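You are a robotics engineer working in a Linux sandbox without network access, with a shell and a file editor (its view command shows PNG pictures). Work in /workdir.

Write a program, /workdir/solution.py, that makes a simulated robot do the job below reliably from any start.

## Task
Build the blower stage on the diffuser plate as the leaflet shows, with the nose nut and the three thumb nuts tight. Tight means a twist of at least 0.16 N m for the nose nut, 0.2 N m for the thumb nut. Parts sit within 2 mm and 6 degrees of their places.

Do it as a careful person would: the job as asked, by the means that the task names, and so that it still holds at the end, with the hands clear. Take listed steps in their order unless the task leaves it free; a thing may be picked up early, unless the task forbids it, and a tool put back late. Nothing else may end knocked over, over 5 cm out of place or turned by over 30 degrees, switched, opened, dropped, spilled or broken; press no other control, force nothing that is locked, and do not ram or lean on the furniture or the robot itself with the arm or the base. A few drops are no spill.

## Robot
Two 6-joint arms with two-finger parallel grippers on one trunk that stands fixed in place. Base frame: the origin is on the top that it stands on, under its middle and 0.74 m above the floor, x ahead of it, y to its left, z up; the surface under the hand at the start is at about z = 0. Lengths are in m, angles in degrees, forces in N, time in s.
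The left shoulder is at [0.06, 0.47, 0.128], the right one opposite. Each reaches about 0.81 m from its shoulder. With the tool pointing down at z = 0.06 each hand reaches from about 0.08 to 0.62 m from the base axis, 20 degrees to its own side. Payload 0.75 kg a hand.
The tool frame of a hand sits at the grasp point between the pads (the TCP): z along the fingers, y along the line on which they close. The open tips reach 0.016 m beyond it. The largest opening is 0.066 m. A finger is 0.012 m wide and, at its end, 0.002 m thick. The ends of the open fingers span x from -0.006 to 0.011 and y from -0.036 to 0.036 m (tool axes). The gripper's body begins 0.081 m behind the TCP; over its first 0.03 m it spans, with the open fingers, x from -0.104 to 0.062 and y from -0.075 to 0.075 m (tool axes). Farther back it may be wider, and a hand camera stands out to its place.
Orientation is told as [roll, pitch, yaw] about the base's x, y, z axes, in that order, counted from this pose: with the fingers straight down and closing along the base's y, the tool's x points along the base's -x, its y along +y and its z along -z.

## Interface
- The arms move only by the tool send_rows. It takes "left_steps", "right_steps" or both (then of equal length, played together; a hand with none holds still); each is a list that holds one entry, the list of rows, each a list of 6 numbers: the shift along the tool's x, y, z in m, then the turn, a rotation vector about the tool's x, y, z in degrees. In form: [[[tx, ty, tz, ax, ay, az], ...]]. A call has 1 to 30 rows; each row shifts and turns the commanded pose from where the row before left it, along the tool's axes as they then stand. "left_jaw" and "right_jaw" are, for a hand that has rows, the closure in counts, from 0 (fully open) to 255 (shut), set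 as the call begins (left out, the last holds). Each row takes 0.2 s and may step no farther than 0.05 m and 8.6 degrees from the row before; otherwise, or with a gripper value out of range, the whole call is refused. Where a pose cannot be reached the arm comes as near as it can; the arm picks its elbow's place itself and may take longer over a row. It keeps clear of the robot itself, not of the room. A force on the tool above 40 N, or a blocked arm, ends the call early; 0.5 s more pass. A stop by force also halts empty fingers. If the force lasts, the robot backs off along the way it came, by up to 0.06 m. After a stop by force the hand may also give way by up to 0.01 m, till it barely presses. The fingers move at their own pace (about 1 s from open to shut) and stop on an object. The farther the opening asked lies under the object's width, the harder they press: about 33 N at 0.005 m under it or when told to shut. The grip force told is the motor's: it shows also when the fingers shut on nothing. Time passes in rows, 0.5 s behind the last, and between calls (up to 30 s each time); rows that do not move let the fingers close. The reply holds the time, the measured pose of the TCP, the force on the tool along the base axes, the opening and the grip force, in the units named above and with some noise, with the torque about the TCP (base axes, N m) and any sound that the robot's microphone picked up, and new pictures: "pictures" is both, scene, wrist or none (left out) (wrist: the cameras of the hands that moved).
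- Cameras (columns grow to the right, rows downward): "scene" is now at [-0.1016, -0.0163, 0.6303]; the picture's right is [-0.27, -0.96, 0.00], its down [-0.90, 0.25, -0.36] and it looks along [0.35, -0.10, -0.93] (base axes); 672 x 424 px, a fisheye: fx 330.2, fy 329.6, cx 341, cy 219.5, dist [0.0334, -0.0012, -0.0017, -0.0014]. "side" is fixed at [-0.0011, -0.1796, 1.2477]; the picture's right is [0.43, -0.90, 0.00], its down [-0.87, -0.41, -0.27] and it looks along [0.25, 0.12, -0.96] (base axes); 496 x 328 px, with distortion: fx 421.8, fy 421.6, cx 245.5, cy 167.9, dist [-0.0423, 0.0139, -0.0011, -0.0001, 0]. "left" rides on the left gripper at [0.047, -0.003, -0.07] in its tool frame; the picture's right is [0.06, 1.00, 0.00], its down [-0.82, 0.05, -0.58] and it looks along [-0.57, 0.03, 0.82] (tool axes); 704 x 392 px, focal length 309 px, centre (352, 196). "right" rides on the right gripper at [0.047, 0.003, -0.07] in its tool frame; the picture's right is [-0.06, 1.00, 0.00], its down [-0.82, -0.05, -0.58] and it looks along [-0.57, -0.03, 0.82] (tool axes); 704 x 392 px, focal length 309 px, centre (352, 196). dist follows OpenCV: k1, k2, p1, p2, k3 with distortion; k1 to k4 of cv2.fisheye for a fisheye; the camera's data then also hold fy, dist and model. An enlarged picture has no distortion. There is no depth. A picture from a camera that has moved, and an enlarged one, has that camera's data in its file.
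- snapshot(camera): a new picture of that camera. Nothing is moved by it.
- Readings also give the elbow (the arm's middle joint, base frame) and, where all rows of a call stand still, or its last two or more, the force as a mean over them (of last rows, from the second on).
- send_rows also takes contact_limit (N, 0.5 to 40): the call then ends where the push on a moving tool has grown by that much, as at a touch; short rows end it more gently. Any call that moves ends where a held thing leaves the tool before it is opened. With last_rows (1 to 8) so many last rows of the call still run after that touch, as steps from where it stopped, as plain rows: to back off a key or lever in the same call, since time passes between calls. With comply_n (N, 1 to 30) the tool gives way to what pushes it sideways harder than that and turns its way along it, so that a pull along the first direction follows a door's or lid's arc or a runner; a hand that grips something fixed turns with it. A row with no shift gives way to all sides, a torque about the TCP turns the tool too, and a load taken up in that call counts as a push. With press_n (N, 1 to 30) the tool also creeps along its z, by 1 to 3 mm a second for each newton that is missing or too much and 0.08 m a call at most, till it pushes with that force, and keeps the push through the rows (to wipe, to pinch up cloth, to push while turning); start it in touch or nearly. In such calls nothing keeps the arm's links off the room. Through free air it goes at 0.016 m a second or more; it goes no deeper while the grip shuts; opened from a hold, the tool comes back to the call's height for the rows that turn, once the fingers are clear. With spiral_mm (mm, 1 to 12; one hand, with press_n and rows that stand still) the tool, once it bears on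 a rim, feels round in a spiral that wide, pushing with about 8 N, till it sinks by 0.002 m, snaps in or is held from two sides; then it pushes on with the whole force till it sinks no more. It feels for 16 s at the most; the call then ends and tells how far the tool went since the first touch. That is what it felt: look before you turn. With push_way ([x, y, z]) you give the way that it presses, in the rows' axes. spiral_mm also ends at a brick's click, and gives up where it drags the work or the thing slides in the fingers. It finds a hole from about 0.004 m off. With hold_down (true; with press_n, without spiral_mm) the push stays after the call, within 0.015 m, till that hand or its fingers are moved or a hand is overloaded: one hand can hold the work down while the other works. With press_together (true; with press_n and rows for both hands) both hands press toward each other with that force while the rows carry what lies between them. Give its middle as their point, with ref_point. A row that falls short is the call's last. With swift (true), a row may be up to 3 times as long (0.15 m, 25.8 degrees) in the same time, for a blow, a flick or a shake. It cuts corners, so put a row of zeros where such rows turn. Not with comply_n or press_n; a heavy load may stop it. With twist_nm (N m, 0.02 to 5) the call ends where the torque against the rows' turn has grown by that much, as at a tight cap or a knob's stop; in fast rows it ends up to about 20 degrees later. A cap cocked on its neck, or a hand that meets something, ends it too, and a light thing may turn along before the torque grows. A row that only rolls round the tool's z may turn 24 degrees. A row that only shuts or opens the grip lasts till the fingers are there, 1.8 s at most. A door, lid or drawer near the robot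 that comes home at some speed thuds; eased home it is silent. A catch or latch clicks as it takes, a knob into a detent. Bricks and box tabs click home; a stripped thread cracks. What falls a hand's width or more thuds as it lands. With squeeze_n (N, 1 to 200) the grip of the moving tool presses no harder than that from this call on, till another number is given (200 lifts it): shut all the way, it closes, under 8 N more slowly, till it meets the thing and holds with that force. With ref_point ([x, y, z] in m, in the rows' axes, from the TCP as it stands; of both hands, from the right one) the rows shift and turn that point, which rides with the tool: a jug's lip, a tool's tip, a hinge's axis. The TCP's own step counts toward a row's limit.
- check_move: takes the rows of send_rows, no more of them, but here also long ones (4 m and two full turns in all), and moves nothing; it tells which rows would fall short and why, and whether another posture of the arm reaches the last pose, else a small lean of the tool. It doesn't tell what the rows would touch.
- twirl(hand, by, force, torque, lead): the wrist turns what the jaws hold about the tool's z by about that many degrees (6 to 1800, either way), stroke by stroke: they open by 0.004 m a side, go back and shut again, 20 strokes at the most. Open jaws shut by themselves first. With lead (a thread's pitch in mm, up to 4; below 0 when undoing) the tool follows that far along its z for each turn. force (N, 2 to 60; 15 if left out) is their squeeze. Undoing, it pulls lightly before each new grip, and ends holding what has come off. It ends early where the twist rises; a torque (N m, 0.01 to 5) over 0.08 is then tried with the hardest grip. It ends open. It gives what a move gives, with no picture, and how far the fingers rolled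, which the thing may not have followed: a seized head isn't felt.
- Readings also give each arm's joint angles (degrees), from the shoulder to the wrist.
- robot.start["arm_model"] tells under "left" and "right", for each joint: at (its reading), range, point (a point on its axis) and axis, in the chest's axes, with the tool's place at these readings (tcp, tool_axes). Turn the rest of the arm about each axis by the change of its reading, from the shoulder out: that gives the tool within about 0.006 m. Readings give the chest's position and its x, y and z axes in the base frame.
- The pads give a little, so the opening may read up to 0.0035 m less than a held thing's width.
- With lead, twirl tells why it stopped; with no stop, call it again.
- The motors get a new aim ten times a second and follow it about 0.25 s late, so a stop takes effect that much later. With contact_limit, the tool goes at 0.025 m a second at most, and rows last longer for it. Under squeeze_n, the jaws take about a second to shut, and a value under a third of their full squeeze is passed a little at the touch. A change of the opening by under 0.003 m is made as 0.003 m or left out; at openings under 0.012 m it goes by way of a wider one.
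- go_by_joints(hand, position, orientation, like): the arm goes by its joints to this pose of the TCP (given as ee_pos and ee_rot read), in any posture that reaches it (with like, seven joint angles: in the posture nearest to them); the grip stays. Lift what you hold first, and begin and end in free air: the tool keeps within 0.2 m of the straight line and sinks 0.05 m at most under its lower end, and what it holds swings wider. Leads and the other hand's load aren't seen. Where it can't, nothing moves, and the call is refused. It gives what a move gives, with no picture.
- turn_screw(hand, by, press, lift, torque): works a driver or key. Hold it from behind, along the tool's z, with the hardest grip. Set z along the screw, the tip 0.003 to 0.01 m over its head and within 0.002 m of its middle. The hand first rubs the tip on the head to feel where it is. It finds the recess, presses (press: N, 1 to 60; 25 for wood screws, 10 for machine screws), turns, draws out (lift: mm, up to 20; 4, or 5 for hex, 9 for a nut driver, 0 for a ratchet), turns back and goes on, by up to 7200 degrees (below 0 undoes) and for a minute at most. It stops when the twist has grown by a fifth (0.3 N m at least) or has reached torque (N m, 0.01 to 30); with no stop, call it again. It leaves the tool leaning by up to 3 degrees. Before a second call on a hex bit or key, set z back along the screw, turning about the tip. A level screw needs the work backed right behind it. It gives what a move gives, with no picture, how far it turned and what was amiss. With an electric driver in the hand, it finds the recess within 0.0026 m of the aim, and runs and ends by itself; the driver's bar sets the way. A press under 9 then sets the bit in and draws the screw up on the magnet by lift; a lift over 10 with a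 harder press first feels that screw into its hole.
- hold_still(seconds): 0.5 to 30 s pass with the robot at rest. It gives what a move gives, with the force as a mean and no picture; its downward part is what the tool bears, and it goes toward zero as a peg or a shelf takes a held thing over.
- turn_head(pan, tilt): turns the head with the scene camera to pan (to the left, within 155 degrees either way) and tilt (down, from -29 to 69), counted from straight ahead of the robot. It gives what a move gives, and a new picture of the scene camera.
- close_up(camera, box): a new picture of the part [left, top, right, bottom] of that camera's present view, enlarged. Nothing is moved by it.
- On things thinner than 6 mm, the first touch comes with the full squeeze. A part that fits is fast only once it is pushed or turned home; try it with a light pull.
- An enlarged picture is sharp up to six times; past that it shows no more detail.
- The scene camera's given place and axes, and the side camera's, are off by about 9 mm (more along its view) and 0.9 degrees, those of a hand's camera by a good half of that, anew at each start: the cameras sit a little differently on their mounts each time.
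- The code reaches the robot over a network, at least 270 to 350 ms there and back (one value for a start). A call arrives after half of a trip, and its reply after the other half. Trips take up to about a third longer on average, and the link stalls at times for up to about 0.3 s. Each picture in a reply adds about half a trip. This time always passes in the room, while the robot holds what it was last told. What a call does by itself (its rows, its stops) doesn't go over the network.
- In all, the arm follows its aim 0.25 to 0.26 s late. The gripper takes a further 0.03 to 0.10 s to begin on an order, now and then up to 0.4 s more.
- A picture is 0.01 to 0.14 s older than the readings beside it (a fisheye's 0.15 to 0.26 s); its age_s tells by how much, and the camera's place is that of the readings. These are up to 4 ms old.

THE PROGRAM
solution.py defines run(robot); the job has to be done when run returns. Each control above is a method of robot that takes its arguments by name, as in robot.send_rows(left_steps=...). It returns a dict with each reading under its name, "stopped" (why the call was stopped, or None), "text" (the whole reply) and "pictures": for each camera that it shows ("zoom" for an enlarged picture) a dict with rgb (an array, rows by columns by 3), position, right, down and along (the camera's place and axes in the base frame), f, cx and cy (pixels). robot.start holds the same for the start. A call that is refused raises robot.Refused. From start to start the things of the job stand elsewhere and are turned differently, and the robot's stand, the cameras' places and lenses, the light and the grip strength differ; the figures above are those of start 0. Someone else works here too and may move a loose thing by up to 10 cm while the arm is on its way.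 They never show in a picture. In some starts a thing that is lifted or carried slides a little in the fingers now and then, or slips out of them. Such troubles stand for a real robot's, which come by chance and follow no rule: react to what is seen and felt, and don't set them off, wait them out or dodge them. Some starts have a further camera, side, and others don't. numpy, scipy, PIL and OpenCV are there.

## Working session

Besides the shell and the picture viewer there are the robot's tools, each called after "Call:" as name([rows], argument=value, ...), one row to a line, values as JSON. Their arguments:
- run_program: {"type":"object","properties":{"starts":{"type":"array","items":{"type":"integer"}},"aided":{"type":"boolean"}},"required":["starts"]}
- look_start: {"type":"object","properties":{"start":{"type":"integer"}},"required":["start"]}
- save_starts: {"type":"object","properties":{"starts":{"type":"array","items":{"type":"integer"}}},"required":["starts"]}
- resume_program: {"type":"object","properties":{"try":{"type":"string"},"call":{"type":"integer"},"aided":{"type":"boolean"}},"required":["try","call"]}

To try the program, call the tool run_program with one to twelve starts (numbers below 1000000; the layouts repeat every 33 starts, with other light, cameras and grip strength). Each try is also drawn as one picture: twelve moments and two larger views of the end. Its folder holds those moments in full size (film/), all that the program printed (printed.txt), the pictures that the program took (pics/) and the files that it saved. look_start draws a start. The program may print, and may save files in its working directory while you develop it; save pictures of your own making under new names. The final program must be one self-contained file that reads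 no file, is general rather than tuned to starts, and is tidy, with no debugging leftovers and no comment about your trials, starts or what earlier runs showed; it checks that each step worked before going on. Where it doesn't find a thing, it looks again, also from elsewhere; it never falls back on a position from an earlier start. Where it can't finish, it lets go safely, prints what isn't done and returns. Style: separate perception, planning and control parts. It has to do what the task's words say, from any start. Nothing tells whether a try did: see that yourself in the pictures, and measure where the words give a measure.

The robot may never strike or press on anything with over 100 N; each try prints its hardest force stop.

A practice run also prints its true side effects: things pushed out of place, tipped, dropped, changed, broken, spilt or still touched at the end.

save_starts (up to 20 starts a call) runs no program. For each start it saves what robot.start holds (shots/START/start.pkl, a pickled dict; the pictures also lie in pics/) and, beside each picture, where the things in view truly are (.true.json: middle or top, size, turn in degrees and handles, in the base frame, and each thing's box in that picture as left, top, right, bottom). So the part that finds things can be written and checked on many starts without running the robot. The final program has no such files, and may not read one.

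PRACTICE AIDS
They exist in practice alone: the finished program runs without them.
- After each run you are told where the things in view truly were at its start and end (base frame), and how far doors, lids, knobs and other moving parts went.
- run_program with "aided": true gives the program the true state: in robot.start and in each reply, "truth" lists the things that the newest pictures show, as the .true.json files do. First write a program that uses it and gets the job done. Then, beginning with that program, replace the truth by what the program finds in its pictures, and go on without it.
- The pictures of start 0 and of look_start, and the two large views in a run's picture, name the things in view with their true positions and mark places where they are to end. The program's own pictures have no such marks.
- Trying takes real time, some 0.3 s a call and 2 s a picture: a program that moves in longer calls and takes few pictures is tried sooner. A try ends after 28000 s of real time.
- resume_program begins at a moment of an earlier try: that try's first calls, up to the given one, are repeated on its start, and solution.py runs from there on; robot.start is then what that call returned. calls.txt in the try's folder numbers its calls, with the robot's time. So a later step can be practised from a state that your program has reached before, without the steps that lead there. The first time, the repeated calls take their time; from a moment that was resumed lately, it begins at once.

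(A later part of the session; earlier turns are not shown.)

Call:
run_program(starts=[33,34,35,36,37,38,39,40,41,42,43,44])

```text
start 33: the program ran to its end; ended at 1856 s after 1065 calls; force stops 0; side effects: none; picture: runs/032_start33/film.png
truly, at the start (base frame, m): diffuser vane middle [0.275, 0.259, 0.011], turned 97.0 degrees; diffuser vane middle [0.163, -0.071, 0.011], turned 149.0 degrees; diffuser vane middle [0.205, 0.182, 0.011], turned 92.0 degrees; diffuser vane middle [0.257, 0.445, 0.011], turned -103.0 degrees; diffuser vane middle [0.059, 0.068, 0.011], turned -85.0 degrees; diffuser vane middle [0.218, 0.232, 0.011], turned -6.0 degrees; diffuser vane middle [0.209, 0.397, 0.011], turned 137.0 degrees; diffuser vane middle [0.436, -0.143, 0.011], turned -77.0 degrees; diffuser vane middle [0.086, 0.226, 0.011], turned -164.0 degrees; shaft collar middle [0.102, 0.343, 0.005], turned -175.0 degrees; labyrinth seal middle [0.381, 0.28, 0.006], turned 106.0 degrees; stage impeller middle [0.505, 0.375, 0.023], turned 130.0 degrees; inlet shroud middle [0.397, -0.417, 0.023], turned -137.0 degrees; spacer sleeve middle [0.158, -0.174, 0.008], turned 70.0 degrees; spacer sleeve middle [0.087, -0.3, 0.008], turned -27.0 degrees; spacer sleeve middle [0.45, -0.068, 0.008], turned -170.0 degrees
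truly, at the end (base frame, m): diffuser vane middle [0.358, 0.037, 0.055], turned 95.0 degrees; diffuser vane middle [0.282, 0.054, 0.055], turned 175.0 degrees; diffuser vane middle [0.371, -0.002, 0.055], turned 55.0 degrees; diffuser vane middle [0.323, 0.059, 0.055], turned 135.0 degrees; diffuser vane middle [0.355, -0.04, 0.055], turned 15.0 degrees; diffuser vane middle [0.278, -0.051, 0.055], turned -65.0 degrees; diffuser vane middle [0.252, -0.018, 0.055], turned -105.0 degrees; diffuser vane middle [0.318, -0.06, 0.055], turned -25.0 degrees; diffuser vane middle [0.254, 0.024, 0.055], turned -145.0 degrees; shaft collar middle [0.31, 0.0, 0.041], turned 159.0 degrees; labyrinth seal middle [0.31, 0.0, 0.038], turned 136.0 degrees; stage impeller middle [0.31, 0.0, 0.069], turned 131.0 degrees; inlet shroud middle [0.323, 0.0, 0.089], turned -90.0 degrees; spacer sleeve middle [0.404, 0.001, 0.058], turned 162.0 degrees; spacer sleeve middle [0.263, -0.082, 0.058], turned -56.0 degrees; spacer sleeve middle [0.263, 0.081, 0.058], turned -140.0 degrees
   219 #91 TROUBLE the diffuser vane is no longer where it was
   604 #331 TROUBLE the left arm was stopped: stopped in row 4 (left hand): the held thing left the tool; the commanded pose is no
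   636 #347 TROUBLE the right arm was stopped: stopped in row 5 (right hand): the held thing left the tool; the commanded pose is 
   790 #429 TROUBLE the left arm was stopped: it fell short
[]
clock 1856.0 calls 1066 pics 149 real 2809 cpu 46 seated 20

start 34: the program ran to its end; ended at 1622 s after 833 calls; force stops 0; side effects: none; picture: runs/032_start34/film.png
truly, at the start (base frame, m): diffuser vane middle [0.159, 0.129, 0.011], turned 115.0 degrees; diffuser vane middle [0.39, 0.185, 0.011], turned 157.0 degrees; diffuser vane middle [0.203, -0.273, 0.011], turned -135.0 degrees; diffuser vane middle [0.335, -0.288, 0.011], turned 170.0 degrees; diffuser vane middle [0.138, 0.359, 0.011], turned 85.0 degrees; diffuser vane middle [0.451, -0.113, 0.011], turned 93.0 degrees; diffuser vane middle [0.253, 0.426, 0.011], turned 24.0 degrees; diffuser vane middle [0.097, 0.123, 0.011], turned -132.0 degrees; diffuser vane middle [0.352, 0.022, 0.011], turned -1.0 degrees; shaft collar middle [0.193, 0.188, 0.005], turned 50.0 degrees; labyrinth seal middle [0.368, 0.1, 0.006], turned 41.0 degrees; stage impeller middle [0.436, 0.283, 0.023], turned -126.0 degrees; inlet shroud middle [0.441, -0.496, 0.023], turned 102.0 degrees; spacer sleeve middle [0.152, -0.38, 0.008], turned -77.0 degrees; spacer sleeve middle [0.268, -0.399, 0.008], turned -30.0 degrees; spacer sleeve middle [0.384, -0.234, 0.008], turned -124.0 degrees
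truly, at the end (base frame, m): diffuser vane middle [0.278, -0.151, 0.055], turned -65.0 degrees; diffuser vane middle [0.254, -0.078, 0.055], turned -145.0 degrees; diffuser vane middle [0.323, -0.04, 0.055], turned 135.0 degrees; diffuser vane middle [0.358, -0.063, 0.055], turned 95.0 degrees; diffuser vane middle [0.252, -0.119, 0.055], turned -105.0 degrees; diffuser vane middle [0.318, -0.16, 0.055], turned -25.0 degrees; diffuser vane middle [0.282, -0.047, 0.055], turned 175.0 degrees; diffuser vane middle [0.37, -0.102, 0.055], turned 55.0 degrees; diffuser vane middle [0.355, -0.14, 0.055], turned 15.0 degrees; shaft collar middle [0.31, -0.1, 0.041], turned 110.0 degrees; labyrinth seal middle [0.31, -0.1, 0.038], turned 71.0 degrees; stage impeller middle [0.31, -0.1, 0.069], turned -70.0 degrees; inlet shroud middle [0.303, -0.089, 0.089], turned 30.0 degrees; spacer sleeve middle [0.404, -0.1, 0.058], turned -137.0 degrees; spacer sleeve middle [0.263, -0.182, 0.058], turned -90.0 degrees; nose nut middle [0.31, -0.1, 0.105], turned 81.0 degrees
[]
clock 1621.6 calls 834 pics 144 real 2541 cpu 30 seated 20

start 35: the program ran to its end; ended at 1578 s after 873 calls; force stops 0; side effects: none; picture: runs/032_start35/film.png
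truly, at the start (base frame, m): diffuser vane middle [0.338, 0.149, 0.011], turned 3.0 degrees; diffuser vane middle [0.258, 0.164, 0.011], turned -100.0 degrees; diffuser vane middle [0.345, 0.228, 0.011], turned -121.0 degrees; diffuser vane middle [0.413, 0.145, 0.011], turned -133.0 degrees; diffuser vane middle [0.291, 0.223, 0.011], turned -77.0 degrees; diffuser vane middle [0.389, 0.091, 0.011], turned 25.0 degrees; diffuser vane middle [0.393, -0.202, 0.011], turned -133.0 degrees; diffuser vane middle [0.409, 0.299, 0.011], turned 44.0 degrees; diffuser vane middle [0.332, 0.095, 0.011], turned -75.0 degrees; shaft collar middle [0.454, 0.049, 0.005], turned -56.0 degrees; labyrinth seal middle [0.147, 0.19, 0.006], turned -13.0 degrees; stage impeller middle [0.048, 0.256, 0.023], turned 125.0 degrees; inlet shroud middle [0.402, -0.495, 0.023], turned 163.0 degrees; spacer sleeve middle [0.128, -0.013, 0.008], turned 177.0 degrees; nose nut middle [0.397, 0.355, 0.011], turned 165.0 degrees; thumb nut middle [0.569, -0.264, 0.008], turned -68.0 degrees
truly, at the end (base frame, m): diffuser vane middle [0.358, -0.013, 0.055], turned 95.0 degrees; diffuser vane middle [0.254, -0.028, 0.055], turned -145.0 degrees; diffuser vane middle [0.253, -0.069, 0.055], turned -105.0 degrees; diffuser vane middle [0.323, 0.009, 0.055], turned 135.0 degrees; diffuser vane middle [0.282, 0.003, 0.055], turned 175.0 degrees; diffuser vane middle [0.37, -0.052, 0.055], turned 55.0 degrees; diffuser vane middle [0.278, -0.101, 0.055], turned -65.0 degrees; shaft collar middle [0.31, -0.05, 0.041], turned -117.0 degrees; labyrinth seal middle [0.31, -0.05, 0.038], turned -42.0 degrees; stage impeller middle [0.31, -0.05, 0.069], turned 124.0 degrees; inlet shroud middle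 [0.303, -0.062, 0.089], turned 150.0 degrees; nose nut middle [0.31, -0.05, 0.105], turned 134.0 degrees; thumb nut middle [0.404, -0.05, 0.08], turned -115.0 degrees; thumb nut middle [0.263, -0.131, 0.08], turned 42.0 degrees; thumb nut middle [0.263, 0.031, 0.08], turned -86.0 degrees
   230 #103 TROUBLE the diffuser vane was not made out from close by
   901 #504 TROUBLE a finger landed on something at the spacer sleeve
[]
clock 1577.6 calls 874 pics 134 real 2337 cpu 27 seated 20

start 36: the program ran to its end; ended at 1408 s after 760 calls; force stops 0; side effects: none; picture: runs/032_start36/film.png
truly, at the start (base frame, m): diffuser vane middle [0.266, 0.074, 0.011], turned -162.0 degrees; diffuser vane middle [0.393, 0.142, 0.011], turned -87.0 degrees; diffuser vane middle [0.208, 0.246, 0.011], turned -172.0 degrees; diffuser vane middle [0.202, 0.325, 0.011], turned 105.0 degrees; diffuser vane middle [0.382, 0.427, 0.011], turned -95.0 degrees; diffuser vane middle [0.222, 0.164, 0.011], turned -26.0 degrees; diffuser vane middle [0.427, -0.177, 0.011], turned -106.0 degrees; diffuser vane middle [0.48, -0.184, 0.011], turned 28.0 degrees; diffuser vane middle [0.356, 0.055, 0.011], turned 119.0 degrees; shaft collar middle [0.092, 0.193, 0.005], turned -122.0 degrees; labyrinth seal middle [0.199, 0.093, 0.006], turned 163.0 degrees; stage impeller middle [0.363, 0.275, 0.023], turned -138.0 degrees; inlet shroud middle [0.379, -0.492, 0.023], turned 136.0 degrees; spacer sleeve middle [0.477, -0.085, 0.008], turned 125.0 degrees; spacer sleeve middle [0.329, -0.304, 0.008], turned -118.0 degrees; spacer sleeve middle [0.123, -0.283, 0.008], turned -138.0 degrees
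truly, at the end (base frame, m): diffuser vane middle [0.282, -0.047, 0.055], turned 175.0 degrees; diffuser vane middle [0.254, -0.078, 0.055], turned -145.0 degrees; diffuser vane middle [0.278, -0.151, 0.055], turned -65.0 degrees; diffuser vane middle [0.253, -0.119, 0.055], turned -105.0 degrees; diffuser vane middle [0.323, -0.041, 0.055], turned 135.0 degrees; diffuser vane middle [0.37, -0.102, 0.055], turned 55.0 degrees; diffuser vane middle [0.354, -0.141, 0.055], turned 15.0 degrees; diffuser vane middle [0.319, -0.16, 0.055], turned -25.0 degrees; diffuser vane middle [0.358, -0.063, 0.055], turned 95.0 degrees; shaft collar middle [0.31, -0.1, 0.041], turned 147.0 degrees; labyrinth seal middle [0.31, -0.1, 0.038], turned 79.0 degrees; stage impeller middle [0.31, -0.1, 0.069], turned -78.0 degrees; inlet shroud middle [0.323, -0.101, 0.089], turned -90.0 degrees; spacer sleeve middle [0.263, -0.019, 0.058], turned -27.0 degrees; spacer sleeve middle [0.404, -0.1, 0.058], turned 42.0 degrees; nose nut middle [0.31, -0.1, 0.105], turned 139.0 degrees
   229 #108 TROUBLE the diffuser vane is no longer where it was
[]
clock 1408.1 calls 761 pics 123 real 2090 cpu 28 seated 20

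start 37: the program ran to its end; ended at 1502 s after 788 calls; force stops 0; side effects: none; picture: runs/032_start37/film.png
truly, at the start (base frame, m): diffuser vane middle [0.252, -0.163, 0.011], turned -135.0 degrees; diffuser vane middle [0.222, 0.499, 0.011], turned 141.0 degrees; diffuser vane middle [0.472, 0.165, 0.011], turned 145.0 degrees; diffuser vane middle [0.34, 0.261, 0.011], turned -180.0 degrees; diffuser vane middle [0.162, 0.039, 0.011], turned -72.0 degrees; diffuser vane middle [0.508, 0.295, 0.011], turned -109.0 degrees; diffuser vane middle [0.485, 0.062, 0.011], turned 119.0 degrees; diffuser vane middle [0.267, 0.395, 0.011], turned -61.0 degrees; diffuser vane middle [0.279, 0.327, 0.011], turned -132.0 degrees; shaft collar middle [0.284, 0.191, 0.005], turned 167.0 degrees; labyrinth seal middle [0.108, 0.321, 0.006], turned -73.0 degrees; stage impeller middle [0.433, 0.485, 0.023], turned 119.0 degrees; inlet shroud middle [0.467, -0.405, 0.023], turned -112.0 degrees; spacer sleeve middle [0.308, 0.137, 0.008], turned -116.0 degrees; spacer sleeve middle [0.185, -0.242, 0.008], turned -112.0 degrees; spacer sleeve middle [0.269, -0.209, 0.008], turned 34.0 degrees
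truly, at the end (base frame, m): diffuser vane middle [0.318, -0.06, 0.055], turned -25.0 degrees; diffuser vane middle [0.355, -0.041, 0.055], turned 15.0 degrees; diffuser vane middle [0.282, 0.054, 0.055], turned 175.0 degrees; diffuser vane middle [0.371, -0.003, 0.055], turned 55.0 degrees; diffuser vane middle [0.253, -0.019, 0.055], turned -105.0 degrees; diffuser vane middle [0.278, -0.052, 0.055], turned -65.0 degrees; diffuser vane middle [0.358, 0.037, 0.055], turned 95.0 degrees; diffuser vane middle [0.254, 0.023, 0.055], turned -145.0 degrees; diffuser vane middle [0.323, 0.059, 0.055], turned 135.0 degrees; labyrinth seal middle [0.31, 0.0, 0.038], turned -43.0 degrees; stage impeller middle [0.31, 0.0, 0.069], turned -29.0 degrees; inlet shroud middle [0.324, 0.0, 0.089], turned -90.0 degrees; spacer sleeve middle [0.263, 0.082, 0.058], turned -86.0 degrees; spacer sleeve middle [0.404, -0.001, 0.058], turned 38.0 degrees; spacer sleeve middle [0.263, -0.082, 0.058], turned -25.0 degrees; nose nut middle [0.31, 0.0, 0.105], turned 136.0 degrees
   191 #70 TROUBLE the diffuser vane is no longer where it was
[]
clock 1502.2 calls 789 pics 130 real 2178 cpu 35 seated 20

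start 38: the program ran to its end; ended at 2746 s after 1282 calls; force stops 0; side effects: none; picture: runs/032_start38/film.png
truly, at the start (base frame, m): diffuser vane middle [0.05, 0.079, 0.011], turned -171.0 degrees; diffuser vane middle [0.443, 0.333, 0.011], turned -179.0 degrees; diffuser vane middle [0.308, 0.207, 0.011], turned -105.0 degrees; diffuser vane middle [0.35, 0.121, 0.011], turned 133.0 degrees; diffuser vane middle [0.584, 0.422, 0.011], turned -55.0 degrees; diffuser vane middle [0.26, 0.208, 0.011], turned 150.0 degrees; diffuser vane middle [0.332, 0.27, 0.011], turned -32.0 degrees; diffuser vane middle [0.494, 0.094, 0.011], turned -45.0 degrees; diffuser vane middle [0.312, 0.325, 0.011], turned 59.0 degrees; shaft collar middle [0.089, -0.051, 0.005], turned -40.0 degrees; labyrinth seal middle [0.374, 0.191, 0.006], turned 111.0 degrees; stage impeller middle [0.471, 0.247, 0.023], turned -74.0 degrees; inlet shroud middle [0.478, -0.374, 0.023], turned 163.0 degrees; spacer sleeve middle [0.147, -0.232, 0.008], turned 96.0 degrees; spacer sleeve middle [0.267, -0.453, 0.008], turned -171.0 degrees; spacer sleeve middle [0.438, -0.198, 0.008], turned -14.0 degrees
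truly, at the end (base frame, m): diffuser vane middle [0.252, -0.018, 0.055], turned -105.0 degrees; diffuser vane middle [0.282, 0.054, 0.055], turned 175.0 degrees; diffuser vane middle [0.358, 0.037, 0.055], turned 95.0 degrees; diffuser vane middle [0.254, 0.023, 0.055], turned -145.0 degrees; diffuser vane middle [0.37, -0.002, 0.055], turned 55.0 degrees; diffuser vane middle [0.355, -0.04, 0.055], turned 15.0 degrees; diffuser vane middle [0.278, -0.051, 0.055], turned -65.0 degrees; shaft collar middle [0.31, 0.0, 0.041], turned 48.0 degrees; labyrinth seal middle [0.31, 0.0, 0.038], turned 105.0 degrees; stage impeller middle [0.31, 0.0, 0.069], turned -75.0 degrees; inlet shroud middle [0.324, 0.0, 0.089], turned -90.0 degrees; nose nut middle [0.31, 0.0, 0.105], turned -126.0 degrees; thumb nut middle [0.404, 0.0, 0.084], turned -141.0 degrees; thumb nut middle [0.263, -0.081, 0.08], turned 130.0 degrees; thumb nut middle [0.263, 0.082, 0.08], turned 146.0 degrees
   667 #370 TROUBLE the diffuser vane did not go in
   745 #427 TROUBLE the diffuser vane was not made out in the fingers
   771 #437 TROUBLE the diffuser vane was not made out from close by
   882 #497 TROUBLE the left arm was stopped: stopped in row 4 (left hand): the held thing left the tool; the commanded pose is no
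  1930 #1123 TROUBLE the thumb nut did not get tight
  2740 #1281 GIVEN UP no thumb nut was found that can be brought to its seat
['1 x thumb nut']
clock 2745.9 calls 1283 pics 236 real 3745 cpu 48 seated 19

start 39: the program ran to its end; ended at 1856 s after 1108 calls; force stops 2, the hardest at 40 N; side effects: none; picture: runs/032_start39/film.png
truly, at the start (base frame, m): diffuser vane middle [0.467, 0.082, 0.011], turned 160.0 degrees; diffuser vane middle [0.469, 0.198, 0.011], turned 151.0 degrees; diffuser vane middle [0.298, 0.288, 0.011], turned 111.0 degrees; diffuser vane middle [0.288, 0.088, 0.011], turned -104.0 degrees; diffuser vane middle [0.438, 0.42, 0.011], turned 32.0 degrees; diffuser vane middle [0.286, 0.149, 0.011], turned -82.0 degrees; diffuser vane middle [0.167, 0.055, 0.011], turned -80.0 degrees; diffuser vane middle [0.479, -0.13, 0.011], turned 156.0 degrees; diffuser vane middle [0.242, 0.051, 0.011], turned -74.0 degrees; shaft collar middle [0.287, 0.209, 0.005], turned -8.0 degrees; labyrinth seal middle [0.41, 0.093, 0.006], turned 5.0 degrees; stage impeller middle [0.41, 0.3, 0.023], turned -129.0 degrees; inlet shroud middle [0.437, -0.459, 0.023], turned -83.0 degrees; spacer sleeve middle [0.451, -0.188, 0.008], turned 33.0 degrees; spacer sleeve middle [0.405, -0.249, 0.008], turned -74.0 degrees; spacer sleeve middle [0.158, -0.561, 0.008], turned 24.0 degrees
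truly, at the end (base frame, m): diffuser vane middle [0.278, -0.151, 0.055], turned -65.0 degrees; diffuser vane middle [0.282, -0.047, 0.055], turned 175.0 degrees; diffuser vane middle [0.37, -0.103, 0.055], turned 55.0 degrees; diffuser vane middle [0.322, -0.041, 0.055], turned 135.0 degrees; diffuser vane middle [0.254, -0.077, 0.055], turned -144.0 degrees; diffuser vane middle [0.318, -0.16, 0.055], turned -25.0 degrees; diffuser vane middle [0.358, -0.063, 0.055], turned 95.0 degrees; diffuser vane middle [0.354, -0.141, 0.055], turned 15.0 degrees; shaft collar middle [0.31, -0.1, 0.041], turned -126.0 degrees; labyrinth seal middle [0.31, -0.1, 0.038], turned -25.0 degrees; stage impeller middle [0.31, -0.1, 0.069], turned 110.0 degrees; inlet shroud middle [0.324, -0.1, 0.089], turned -90.0 degrees; spacer sleeve middle [0.263, -0.018, 0.058], turned -25.0 degrees; spacer sleeve middle [0.263, -0.182, 0.058], turned -134.0 degrees; spacer sleeve middle [0.404, -0.1, 0.058], turned 83.0 degrees; nose nut middle [0.31, -0.1, 0.105], turned 100.0 degrees
  1053 #639 TROUBLE the right arm was stopped: it fell short
  1117 #680 TROUBLE the inlet shroud stuck on its way down
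  1155 #703 TROUBLE the inlet shroud stuck on its way down
  1196 #728 TROUBLE the inlet shroud stuck on its way down
  1240 #752 TROUBLE the inlet shroud stuck on its way down
  1280 #777 TROUBLE the inlet shroud stuck on its way down
  1328 #811 TROUBLE the inlet shroud stuck on its way down
  1357 #829 TROUBLE the right arm was stopped: stopped in row 4 (right hand): the force on the tool passed its limit at 40 N (the 
  1363 #834 TROUBLE the right arm was stopped: stopped in row 4 (right hand): the force on the tool passed its limit at 40 N (the 
[]
clock 1856.1 calls 1109 pics 164 real 2840 cpu 36 seated 20

start 40: the program ran to its end; ended at 862 s after 568 calls; force stops 0; side effects: stage vane0 is still touched; picture: runs/032_start40/film.png
truly, at the start (base frame, m): diffuser vane middle [0.182, 0.292, 0.011], turned -4.0 degrees; diffuser vane middle [0.47, -0.066, 0.011], turned 171.0 degrees; diffuser vane middle [0.165, -0.043, 0.011], turned -85.0 degrees; diffuser vane middle [0.435, -0.245, 0.011], turned 48.0 degrees; diffuser vane middle [0.441, 0.079, 0.011], turned -67.0 degrees; diffuser vane middle [0.231, 0.121, 0.011], turned -46.0 degrees; diffuser vane middle [0.13, 0.35, 0.011], turned 179.0 degrees; diffuser vane middle [0.17, 0.153, 0.011], turned 87.0 degrees; diffuser vane middle [0.07, 0.273, 0.011], turned 153.0 degrees; shaft collar middle [0.155, 0.042, 0.005], turned 74.0 degrees; labyrinth seal middle [0.488, 0.0, 0.006], turned 128.0 degrees; stage impeller middle [0.078, 0.111, 0.023], turned 6.0 degrees; inlet shroud middle [0.53, -0.477, 0.023], turned -68.0 degrees; spacer sleeve middle [0.12, -0.362, 0.008], turned 53.0 degrees; spacer sleeve middle [0.166, -0.114, 0.008], turned -40.0 degrees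; spacer sleeve middle [0.298, -0.448, 0.008], turned 9.0 degrees
truly, at the end (base frame, m): diffuser vane middle [0.267, -0.094, 0.329], turned -107.0 degrees; diffuser vane middle [0.323, -0.04, 0.055], turned 135.0 degrees; diffuser vane middle [0.318, -0.16, 0.055], turned -25.0 degrees; diffuser vane middle [0.278, -0.151, 0.055], turned -65.0 degrees; diffuser vane middle [0.37, -0.103, 0.055], turned 55.0 degrees; diffuser vane middle [0.254, -0.077, 0.055], turned -145.0 degrees; diffuser vane middle [0.355, -0.14, 0.055], turned 15.0 degrees; diffuser vane middle [0.358, -0.063, 0.055], turned 96.0 degrees; diffuser vane middle [0.282, -0.046, 0.055], turned 175.0 degrees; shaft collar middle [0.155, 0.042, 0.005], turned 74.0 degrees; labyrinth seal middle [0.488, 0.0, 0.006], turned 128.0 degrees; stage impeller middle [0.078, 0.111, 0.023], turned 6.0 degrees; inlet shroud middle [0.53, -0.477, 0.023], turned -68.0 degrees; spacer sleeve middle [0.12, -0.362, 0.008], turned 53.0 degrees; spacer sleeve middle [0.166, -0.114, 0.008], turned -40.0 degrees; spacer sleeve middle [0.298, -0.448, 0.008], turned 9.0 degrees
   446 #233 TROUBLE the left arm was stopped: stopped in row 4 (left hand): the held thing left the tool; the commanded pose is no
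   837 #546 TROUBLE the diffuser vane did not go in
   840 #548 TROUBLE a pose is out of the right arm's reach
   842 #550 TROUBLE a pose is out of the right arm's reach
   844 #552 TROUBLE a pose is out of the right arm's reach
   847 #554 TROUBLE a pose is out of the right arm's reach
   849 #556 TROUBLE a pose is out of the right arm's reach
   851 #558 TROUBLE a pose is out of the right arm's reach
   853 #560 TROUBLE a pose is out of the right arm's reach
   856 #562 TROUBLE a pose is out of the right arm's reach
   858 #564 TROUBLE a pose is out of the right arm's reach
   860 #566 TROUBLE a pose is out of the right arm's reach
   862 #568 TROUBLE a pose is out of the right arm's reach
OB)
    ~~~~^^^^^
  File "solution.py", line 2262, in main
    try: j.build()
         ~~~~~~~^^
  File "solution.py", line 2119, in build
    self.fit_all(kind)
    ~~~~~~~~~~~~^^^^^^
  File "solution.py", line 2102, in fit_all
    self.recover(trouble)
    ~~~~~~~~~~~~^^^^^^^^^
  File "solution.py", line 2183, in g
    if before: before(*a, **k)
               ~~~~~~^^^^^^^^^
  File "solution.py", line 2227, in _tr
    if LAST['n'] > globals().get('MAXTR', 99): raise SystemError('dev abort')
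                                               ^^^^^^^^^^^^^^^^^^^^^^^^^^^^^^
SystemError: dev abort

clock 862.2 calls 569 pics 102 real 1322 cpu 30 seated 8

start 41: the program ran to its end; ended at 1530 s after 836 calls; force stops 0; side effects: none; picture: runs/032_start41/film.png
truly, at the start (base frame, m): diffuser vane middle [0.291, 0.131, 0.011], turned 57.0 degrees; diffuser vane middle [0.077, 0.075, 0.011], turned -64.0 degrees; diffuser vane middle [0.279, 0.053, 0.011], turned -136.0 degrees; diffuser vane middle [0.457, -0.205, 0.011], turned 29.0 degrees; diffuser vane middle [0.35, 0.073, 0.011], turned -116.0 degrees; diffuser vane middle [0.068, 0.339, 0.011], turned 1.0 degrees; diffuser vane middle [0.242, 0.215, 0.011], turned 114.0 degrees; diffuser vane middle [0.395, 0.144, 0.011], turned -150.0 degrees; diffuser vane middle [0.19, 0.358, 0.011], turned -161.0 degrees; shaft collar middle [0.479, 0.159, 0.005], turned -123.0 degrees; labyrinth seal middle [0.384, 0.418, 0.006], turned 113.0 degrees; stage impeller middle [0.351, 0.251, 0.023], turned 115.0 degrees; inlet shroud middle [0.461, -0.484, 0.023], turned 87.0 degrees; spacer sleeve middle [0.317, -0.443, 0.008], turned -124.0 degrees; spacer sleeve middle [0.119, -0.091, 0.008], turned -136.0 degrees; nose nut middle [0.459, -0.068, 0.011], turned 120.0 degrees
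truly, at the end (base frame, m): diffuser vane middle [0.354, -0.14, 0.055], turned 15.0 degrees; diffuser vane middle [0.278, -0.151, 0.055], turned -65.0 degrees; diffuser vane middle [0.323, -0.041, 0.055], turned 135.0 degrees; diffuser vane middle [0.318, -0.16, 0.055], turned -25.0 degrees; diffuser vane middle [0.371, -0.102, 0.055], turned 55.0 degrees; diffuser vane middle [0.253, -0.118, 0.055], turned -105.0 degrees; diffuser vane middle [0.282, -0.047, 0.055], turned 175.0 degrees; diffuser vane middle [0.358, -0.064, 0.055], turned 95.0 degrees; labyrinth seal middle [0.31, -0.1, 0.038], turned 143.0 degrees; stage impeller middle [0.31, -0.1, 0.069], turned 173.0 degrees; inlet shroud middle [0.303, -0.089, 0.089], turned 30.0 degrees; spacer sleeve middle [0.404, -0.1, 0.058], turned 147.0 degrees; spacer sleeve middle [0.263, -0.019, 0.058], turned -161.0 degrees; nose nut middle [0.31, -0.1, 0.105], turned 44.0 degrees; thumb nut middle [0.263, -0.019, 0.08], turned 119.0 degrees; thumb nut middle [0.263, -0.181, 0.08], turned 126.0 degrees
[]
clock 1529.3 calls 837 pics 132 real 2277 cpu 33 seated 20

start 42: the program ran to its end; ended at 1586 s after 908 calls; force stops 0; side effects: none; picture: runs/032_start42/film.png
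truly, at the start (base frame, m): diffuser vane middle [0.212, 0.142, 0.011], turned 79.0 degrees; diffuser vane middle [0.299, 0.081, 0.011], turned -159.0 degrees; diffuser vane middle [0.293, 0.375, 0.011], turned 145.0 degrees; diffuser vane middle [0.414, 0.003, 0.011], turned -21.0 degrees; diffuser vane middle [0.326, 0.133, 0.011], turned 23.0 degrees; diffuser vane middle [0.06, 0.184, 0.011], turned -60.0 degrees; diffuser vane middle [0.055, -0.094, 0.011], turned -113.0 degrees; diffuser vane middle [0.245, 0.036, 0.011], turned 168.0 degrees; diffuser vane middle [0.094, 0.038, 0.011], turned -70.0 degrees; shaft collar middle [0.175, 0.27, 0.005], turned 122.0 degrees; labyrinth seal middle [0.316, 0.294, 0.006], turned -148.0 degrees; stage impeller middle [0.487, 0.2, 0.023], turned 72.0 degrees; inlet shroud middle [0.332, -0.564, 0.023], turned -142.0 degrees; spacer sleeve middle [0.354, 0.069, 0.008], turned 87.0 degrees; spacer sleeve middle [0.431, -0.193, 0.008], turned 110.0 degrees; spacer sleeve middle [0.291, -0.405, 0.008], turned -89.0 degrees
truly, at the end (base frame, m): diffuser vane middle [0.308, -0.063, 0.055], turned 96.0 degrees; diffuser vane middle [0.273, -0.041, 0.055], turned 135.0 degrees; diffuser vane middle [0.32, -0.103, 0.055], turned 55.0 degrees; diffuser vane middle [0.268, -0.16, 0.055], turned -25.0 degrees; diffuser vane middle [0.305, -0.141, 0.055], turned 15.0 degrees; diffuser vane middle [0.205, -0.077, 0.055], turned -145.0 degrees; diffuser vane middle [0.203, -0.119, 0.055], turned -105.0 degrees; diffuser vane middle [0.232, -0.047, 0.055], turned 175.0 degrees; diffuser vane middle [0.228, -0.15, 0.055], turned -65.0 degrees; shaft collar middle [0.26, -0.099, 0.041], turned -145.0 degrees; labyrinth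 seal middle [0.26, -0.1, 0.038], turned -84.0 degrees; stage impeller middle [0.26, -0.099, 0.069], turned 41.0 degrees; inlet shroud middle [0.253, -0.089, 0.089], turned 30.0 degrees; spacer sleeve middle [0.213, -0.018, 0.058], turned 177.0 degrees; spacer sleeve middle [0.213, -0.181, 0.058], turned 80.0 degrees; spacer sleeve middle [0.354, -0.1, 0.058], turned -119.0 degrees
   666 #387 TROUBLE the labyrinth seal did not go in
[]
clock 1585.4 calls 909 pics 142 real 2459 cpu 29 seated 20

start 43: the program ran to its end; ended at 1525 s after 755 calls; force stops 0; side effects: none; picture: runs/032_start43/film.png
truly, at the start (base frame, m): diffuser vane middle [0.218, 0.14, 0.011], turned 155.0 degrees; diffuser vane middle [0.453, 0.035, 0.011], turned 57.0 degrees; diffuser vane middle [0.428, 0.251, 0.011], turned -37.0 degrees; diffuser vane middle [0.122, -0.083, 0.011], turned 28.0 degrees; diffuser vane middle [0.068, 0.282, 0.011], turned 130.0 degrees; diffuser vane middle [0.25, 0.186, 0.011], turned 157.0 degrees; diffuser vane middle [0.395, -0.252, 0.011], turned 150.0 degrees; diffuser vane middle [0.102, 0.018, 0.011], turned 114.0 degrees; diffuser vane middle [0.31, 0.336, 0.011], turned 1.0 degrees; shaft collar middle [0.153, -0.141, 0.005], turned -44.0 degrees; labyrinth seal middle [0.345, 0.253, 0.006], turned 68.0 degrees; stage impeller middle [0.369, 0.147, 0.023], turned -88.0 degrees; inlet shroud middle [0.369, -0.449, 0.023], turned 180.0 degrees; spacer sleeve middle [0.269, 0.141, 0.008], turned -93.0 degrees; spacer sleeve middle [0.177, -0.329, 0.008], turned 111.0 degrees; spacer sleeve middle [0.436, -0.304, 0.008], turned 88.0 degrees
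truly, at the end (base frame, m): diffuser vane middle [0.277, -0.151, 0.055], turned -65.0 degrees; diffuser vane middle [0.252, -0.118, 0.055], turned -105.0 degrees; diffuser vane middle [0.254, -0.077, 0.055], turned -145.0 degrees; diffuser vane middle [0.358, -0.063, 0.055], turned 95.0 degrees; diffuser vane middle [0.371, -0.102, 0.055], turned 56.0 degrees; diffuser vane middle [0.284, -0.043, 0.054], turned 179.0 degrees; diffuser vane middle [0.355, -0.141, 0.055], turned 15.0 degrees; diffuser vane middle [0.318, -0.16, 0.055], turned -25.0 degrees; shaft collar middle [0.31, -0.1, 0.041], turned -41.0 degrees; labyrinth seal middle [0.31, -0.1, 0.038], turned -22.0 degrees; stage impeller middle [0.31, -0.1, 0.069], turned -148.0 degrees; inlet shroud middle [0.323, -0.101, 0.089], turned -90.0 degrees; spacer sleeve middle [0.404, -0.101, 0.058], turned -3.0 degrees; spacer sleeve middle [0.263, -0.182, 0.058], turned -158.0 degrees; spacer sleeve middle [0.263, -0.019, 0.058], turned -153.0 degrees; nose nut middle [0.31, -0.1, 0.105], turned 163.0 degrees
   388 #179 TROUBLE the diffuser vane is no longer where it was
[]
clock 1524.5 calls 756 pics 124 real 2311 cpu 34 seated 20

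start 44: the program ran to its end; ended at 1492 s after 832 calls; force stops 0; side effects: none; picture: runs/032_start44/film.png
truly, at the start (base frame, m): diffuser vane middle [0.453, 0.173, 0.011], turned -113.0 degrees; diffuser vane middle [0.222, 0.406, 0.011], turned 28.0 degrees; diffuser vane middle [0.45, -0.073, 0.011], turned 59.0 degrees; diffuser vane middle [0.132, 0.049, 0.011], turned -26.0 degrees; diffuser vane middle [0.29, 0.212, 0.011], turned -157.0 degrees; diffuser vane middle [0.243, 0.282, 0.011], turned -50.0 degrees; diffuser vane middle [0.128, -0.044, 0.011], turned -95.0 degrees; diffuser vane middle [0.375, 0.177, 0.011], turned -161.0 degrees; diffuser vane middle [0.182, 0.287, 0.011], turned -139.0 degrees; shaft collar middle [0.381, 0.312, 0.005], turned 127.0 degrees; labyrinth seal middle [0.163, 0.172, 0.006], turned -112.0 degrees; stage impeller middle [0.529, 0.42, 0.023], turned 72.0 degrees; inlet shroud middle [0.384, -0.365, 0.023], turned -2.0 degrees; spacer sleeve middle [0.157, -0.373, 0.008], turned 65.0 degrees; spacer sleeve middle [0.109, -0.157, 0.008], turned -88.0 degrees; spacer sleeve middle [0.426, -0.136, 0.008], turned 39.0 degrees
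truly, at the end (base frame, m): diffuser vane middle [0.278, -0.051, 0.055], turned -65.0 degrees; diffuser vane middle [0.358, 0.037, 0.055], turned 95.0 degrees; diffuser vane middle [0.318, -0.059, 0.055], turned -25.0 degrees; diffuser vane middle [0.355, -0.041, 0.055], turned 15.0 degrees; diffuser vane middle [0.282, 0.053, 0.055], turned 175.0 degrees; diffuser vane middle [0.37, -0.003, 0.055], turned 55.0 degrees; diffuser vane middle [0.252, -0.018, 0.055], turned -105.0 degrees; diffuser vane middle [0.323, 0.059, 0.055], turned 135.0 degrees; diffuser vane middle [0.254, 0.023, 0.055], turned -145.0 degrees; shaft collar middle [0.31, 0.0, 0.041], turned -169.0 degrees; labyrinth seal middle [0.31, 0.0, 0.038], turned 9.0 degrees; stage impeller middle [0.31, 0.0, 0.069], turned 103.0 degrees; inlet shroud middle [0.303, -0.011, 0.089], turned 150.0 degrees; nose nut middle [0.31, 0.0, 0.105], turned -106.0 degrees; thumb nut middle [0.404, 0.0, 0.08], turned -145.0 degrees; thumb nut middle [0.263, -0.081, 0.08], turned -35.0 degrees
[]
clock 1491.6 calls 833 pics 130 real 2330 cpu 24 seated 20
```

```bash
cd /workdir
grep -v "  id " runs/032_start43/lines.txt | grep -n -A14 "MOVE.*to \[ *5[34]\. *28\." | cut -c1-170 | head -50; grep "MOVE.*vane" runs/032_start43/lines.txt | cut -c1-150; echo; grep -v "  id " runs/032_start40/lines.txt | awk '$1>690 && $1<845' | cut -c1-170
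```

```text
   120 #41 MOVE 1 diffuser vane right lean 0 spin 270 w 38 from [  85. -151.] to [13. 59. 44.] cost 0.0
   159 #61 MOVE 2 diffuser vane left lean -3 spin 90 w 38 from [117. 352.] to [-56.  23.  44.] cost 0.0
   202 #84 MOVE 3 diffuser vane right lean 0 spin 270 w 38 from [-188.   17.] to [48. 37. 44.] cost 0.4
   241 #103 MOVE 4 diffuser vane right lean 12 spin 270 w 38 from [-207.  118.] to [ 45. -41.  44.] cost 0.7
   280 #128 MOVE 5 diffuser vane right lean -12 spin 270 w 38 from [-91. 240.] to [-32. -51.  44.] cost 2.3
   322 #149 MOVE 6 diffuser vane left lean 0 spin 90 w 38 from [-60. 286.] to [-28.  53.  44.] cost 3.0
   375 #176 MOVE 7 diffuser vane left lean 22 spin 90 w 38 from [-241.  382.] to [60. -2. 44.] cost 5.7
   396 #182 MOVE 9 diffuser vane left lean 22 spin 90 w 38 from [-194.  406.] to [60. -2. 44.] cost 5.8
   436 #203 MOVE 10 diffuser vane left lean 0 spin 270 w 38 from [ -0. 437.] to [-138.  199.    0.] cost 7.0
   471 #218 MOVE 11 diffuser vane right lean 0 spin 90 w 38 from [-138.  200.] to [  8. -60.  44.] cost 3.0
   519 #240 MOVE 12 diffuser vane left lean 0 spin 180 w 10 from [143. 136.] to [-138.  199.    0.] cost 7.1
   555 #256 MOVE 13 diffuser vane right lean 0 spin 90 w 38 from [-143.  201.] to [-58. -18.  44.] cost 3.0

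   691 #408   confirm 0.86 [-0.6 -0.5 -0.2 -0.1 -0.   0.4] v 89
   697 #413   picked 37.1
   706 #415   sight True [-0.1 -0.2 -0.5] [-0.  -0.1 -0.4]
   706 #416   held 0.99 [ 0.1  0.3  0.1  0.2 -0.3 -0.2] v 91
   716 #425   sink [-0.6  0.4  2.5] -> [-1.5  0.9  0.1  0.2  0.6 -0.3] aim -6.5
   717 #427   held 1.0 [ 0.1  0.   0.1 -0.  -0.1  0.1] v 92
   727 #436   sink [-1.1  1.5  3.7] -> [-0.5  1.3  0.2  0.7  0.1 -0.1] aim -6.5
   728 #438   held 1.0 [ 0.   0.1  0.2  0.   0.1 -0.1] v 93
   743 #452   sink [-1.6 -0.2  0.3] -> [-1.2 -0.3  0.2  0.2  0.1  0. ] aim -6.5
   744 #454   held 0.99 [ 0.1 -0.  -0.  -0.1 -0.1  0.1] v 94
   758 #467   sink [-2.   0.   3.7] -> [-2.3  0.4  0.6  0.1  0.8  0.1] aim -6.5
   759 #469   held 1.0 [ 0.1  0.   0.  -0.  -0.   0. ] v 95
   768 #476   sink [-0.2  0.9  4.3] -> [ 0.3  1.   0.4  0.5 -0.2  0.3] aim -6.5
   769 #478   held 0.99 [ 0.1  0.1  0.1  0.  -0.  -0. ] v 96
   778 #487   sink [-1.  -0.2  3.4] -> [-0.5  0.6  0.5  0.7 -0.3  0.3] aim -6.5
   780 #489   held 1.0 [ 0.1  0.   0.1 -0.   0.   0.1] v 97
   795 #503   sink [-3.7  1.8  3.1] -> [-3.   2.3  0.6  1.   0.5  0.4] aim -6.5
   796 #505   held 1.0 [ 0.   0.1  0.3  0.1 -0.  -0.2] v 98
   804 #512   sink [ 1.2 -0.4  1. ] -> [ 1.1 -0.4  0.9 -0.1 -0.6 -0.2] aim -6.5
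   805 #514   held 1.0 [ 0.  -0.  -0.  -0.1 -0.   0. ] v 99
   820 #528   sink [-0.4  2.3  2.5] -> [-1.1  3.   1.1 -0.4  0.3 -0.4] aim -6.5
   821 #530   held 1.0 [ 0.   0.1  0.1  0.   0.1 -0.1] v 100
   836 #544   sink [-2.8 -0.6  3.4] -> [-2.4 -0.4  1.  -1.6  0.7  0. ] aim -6.5
   837 #546   held 0.96 [ 0.1 -0.   0.1 -0.3  0.  -0.1] v 101
   837 #546 TROUBLE the diffuser vane did not go in
   840 #548 TROUBLE a pose is out of the right arm's reach
   842 #550 TROUBLE a pose is out of the right arm's reach
   844 #552 TROUBLE a pose is out of the right arm's reach
```

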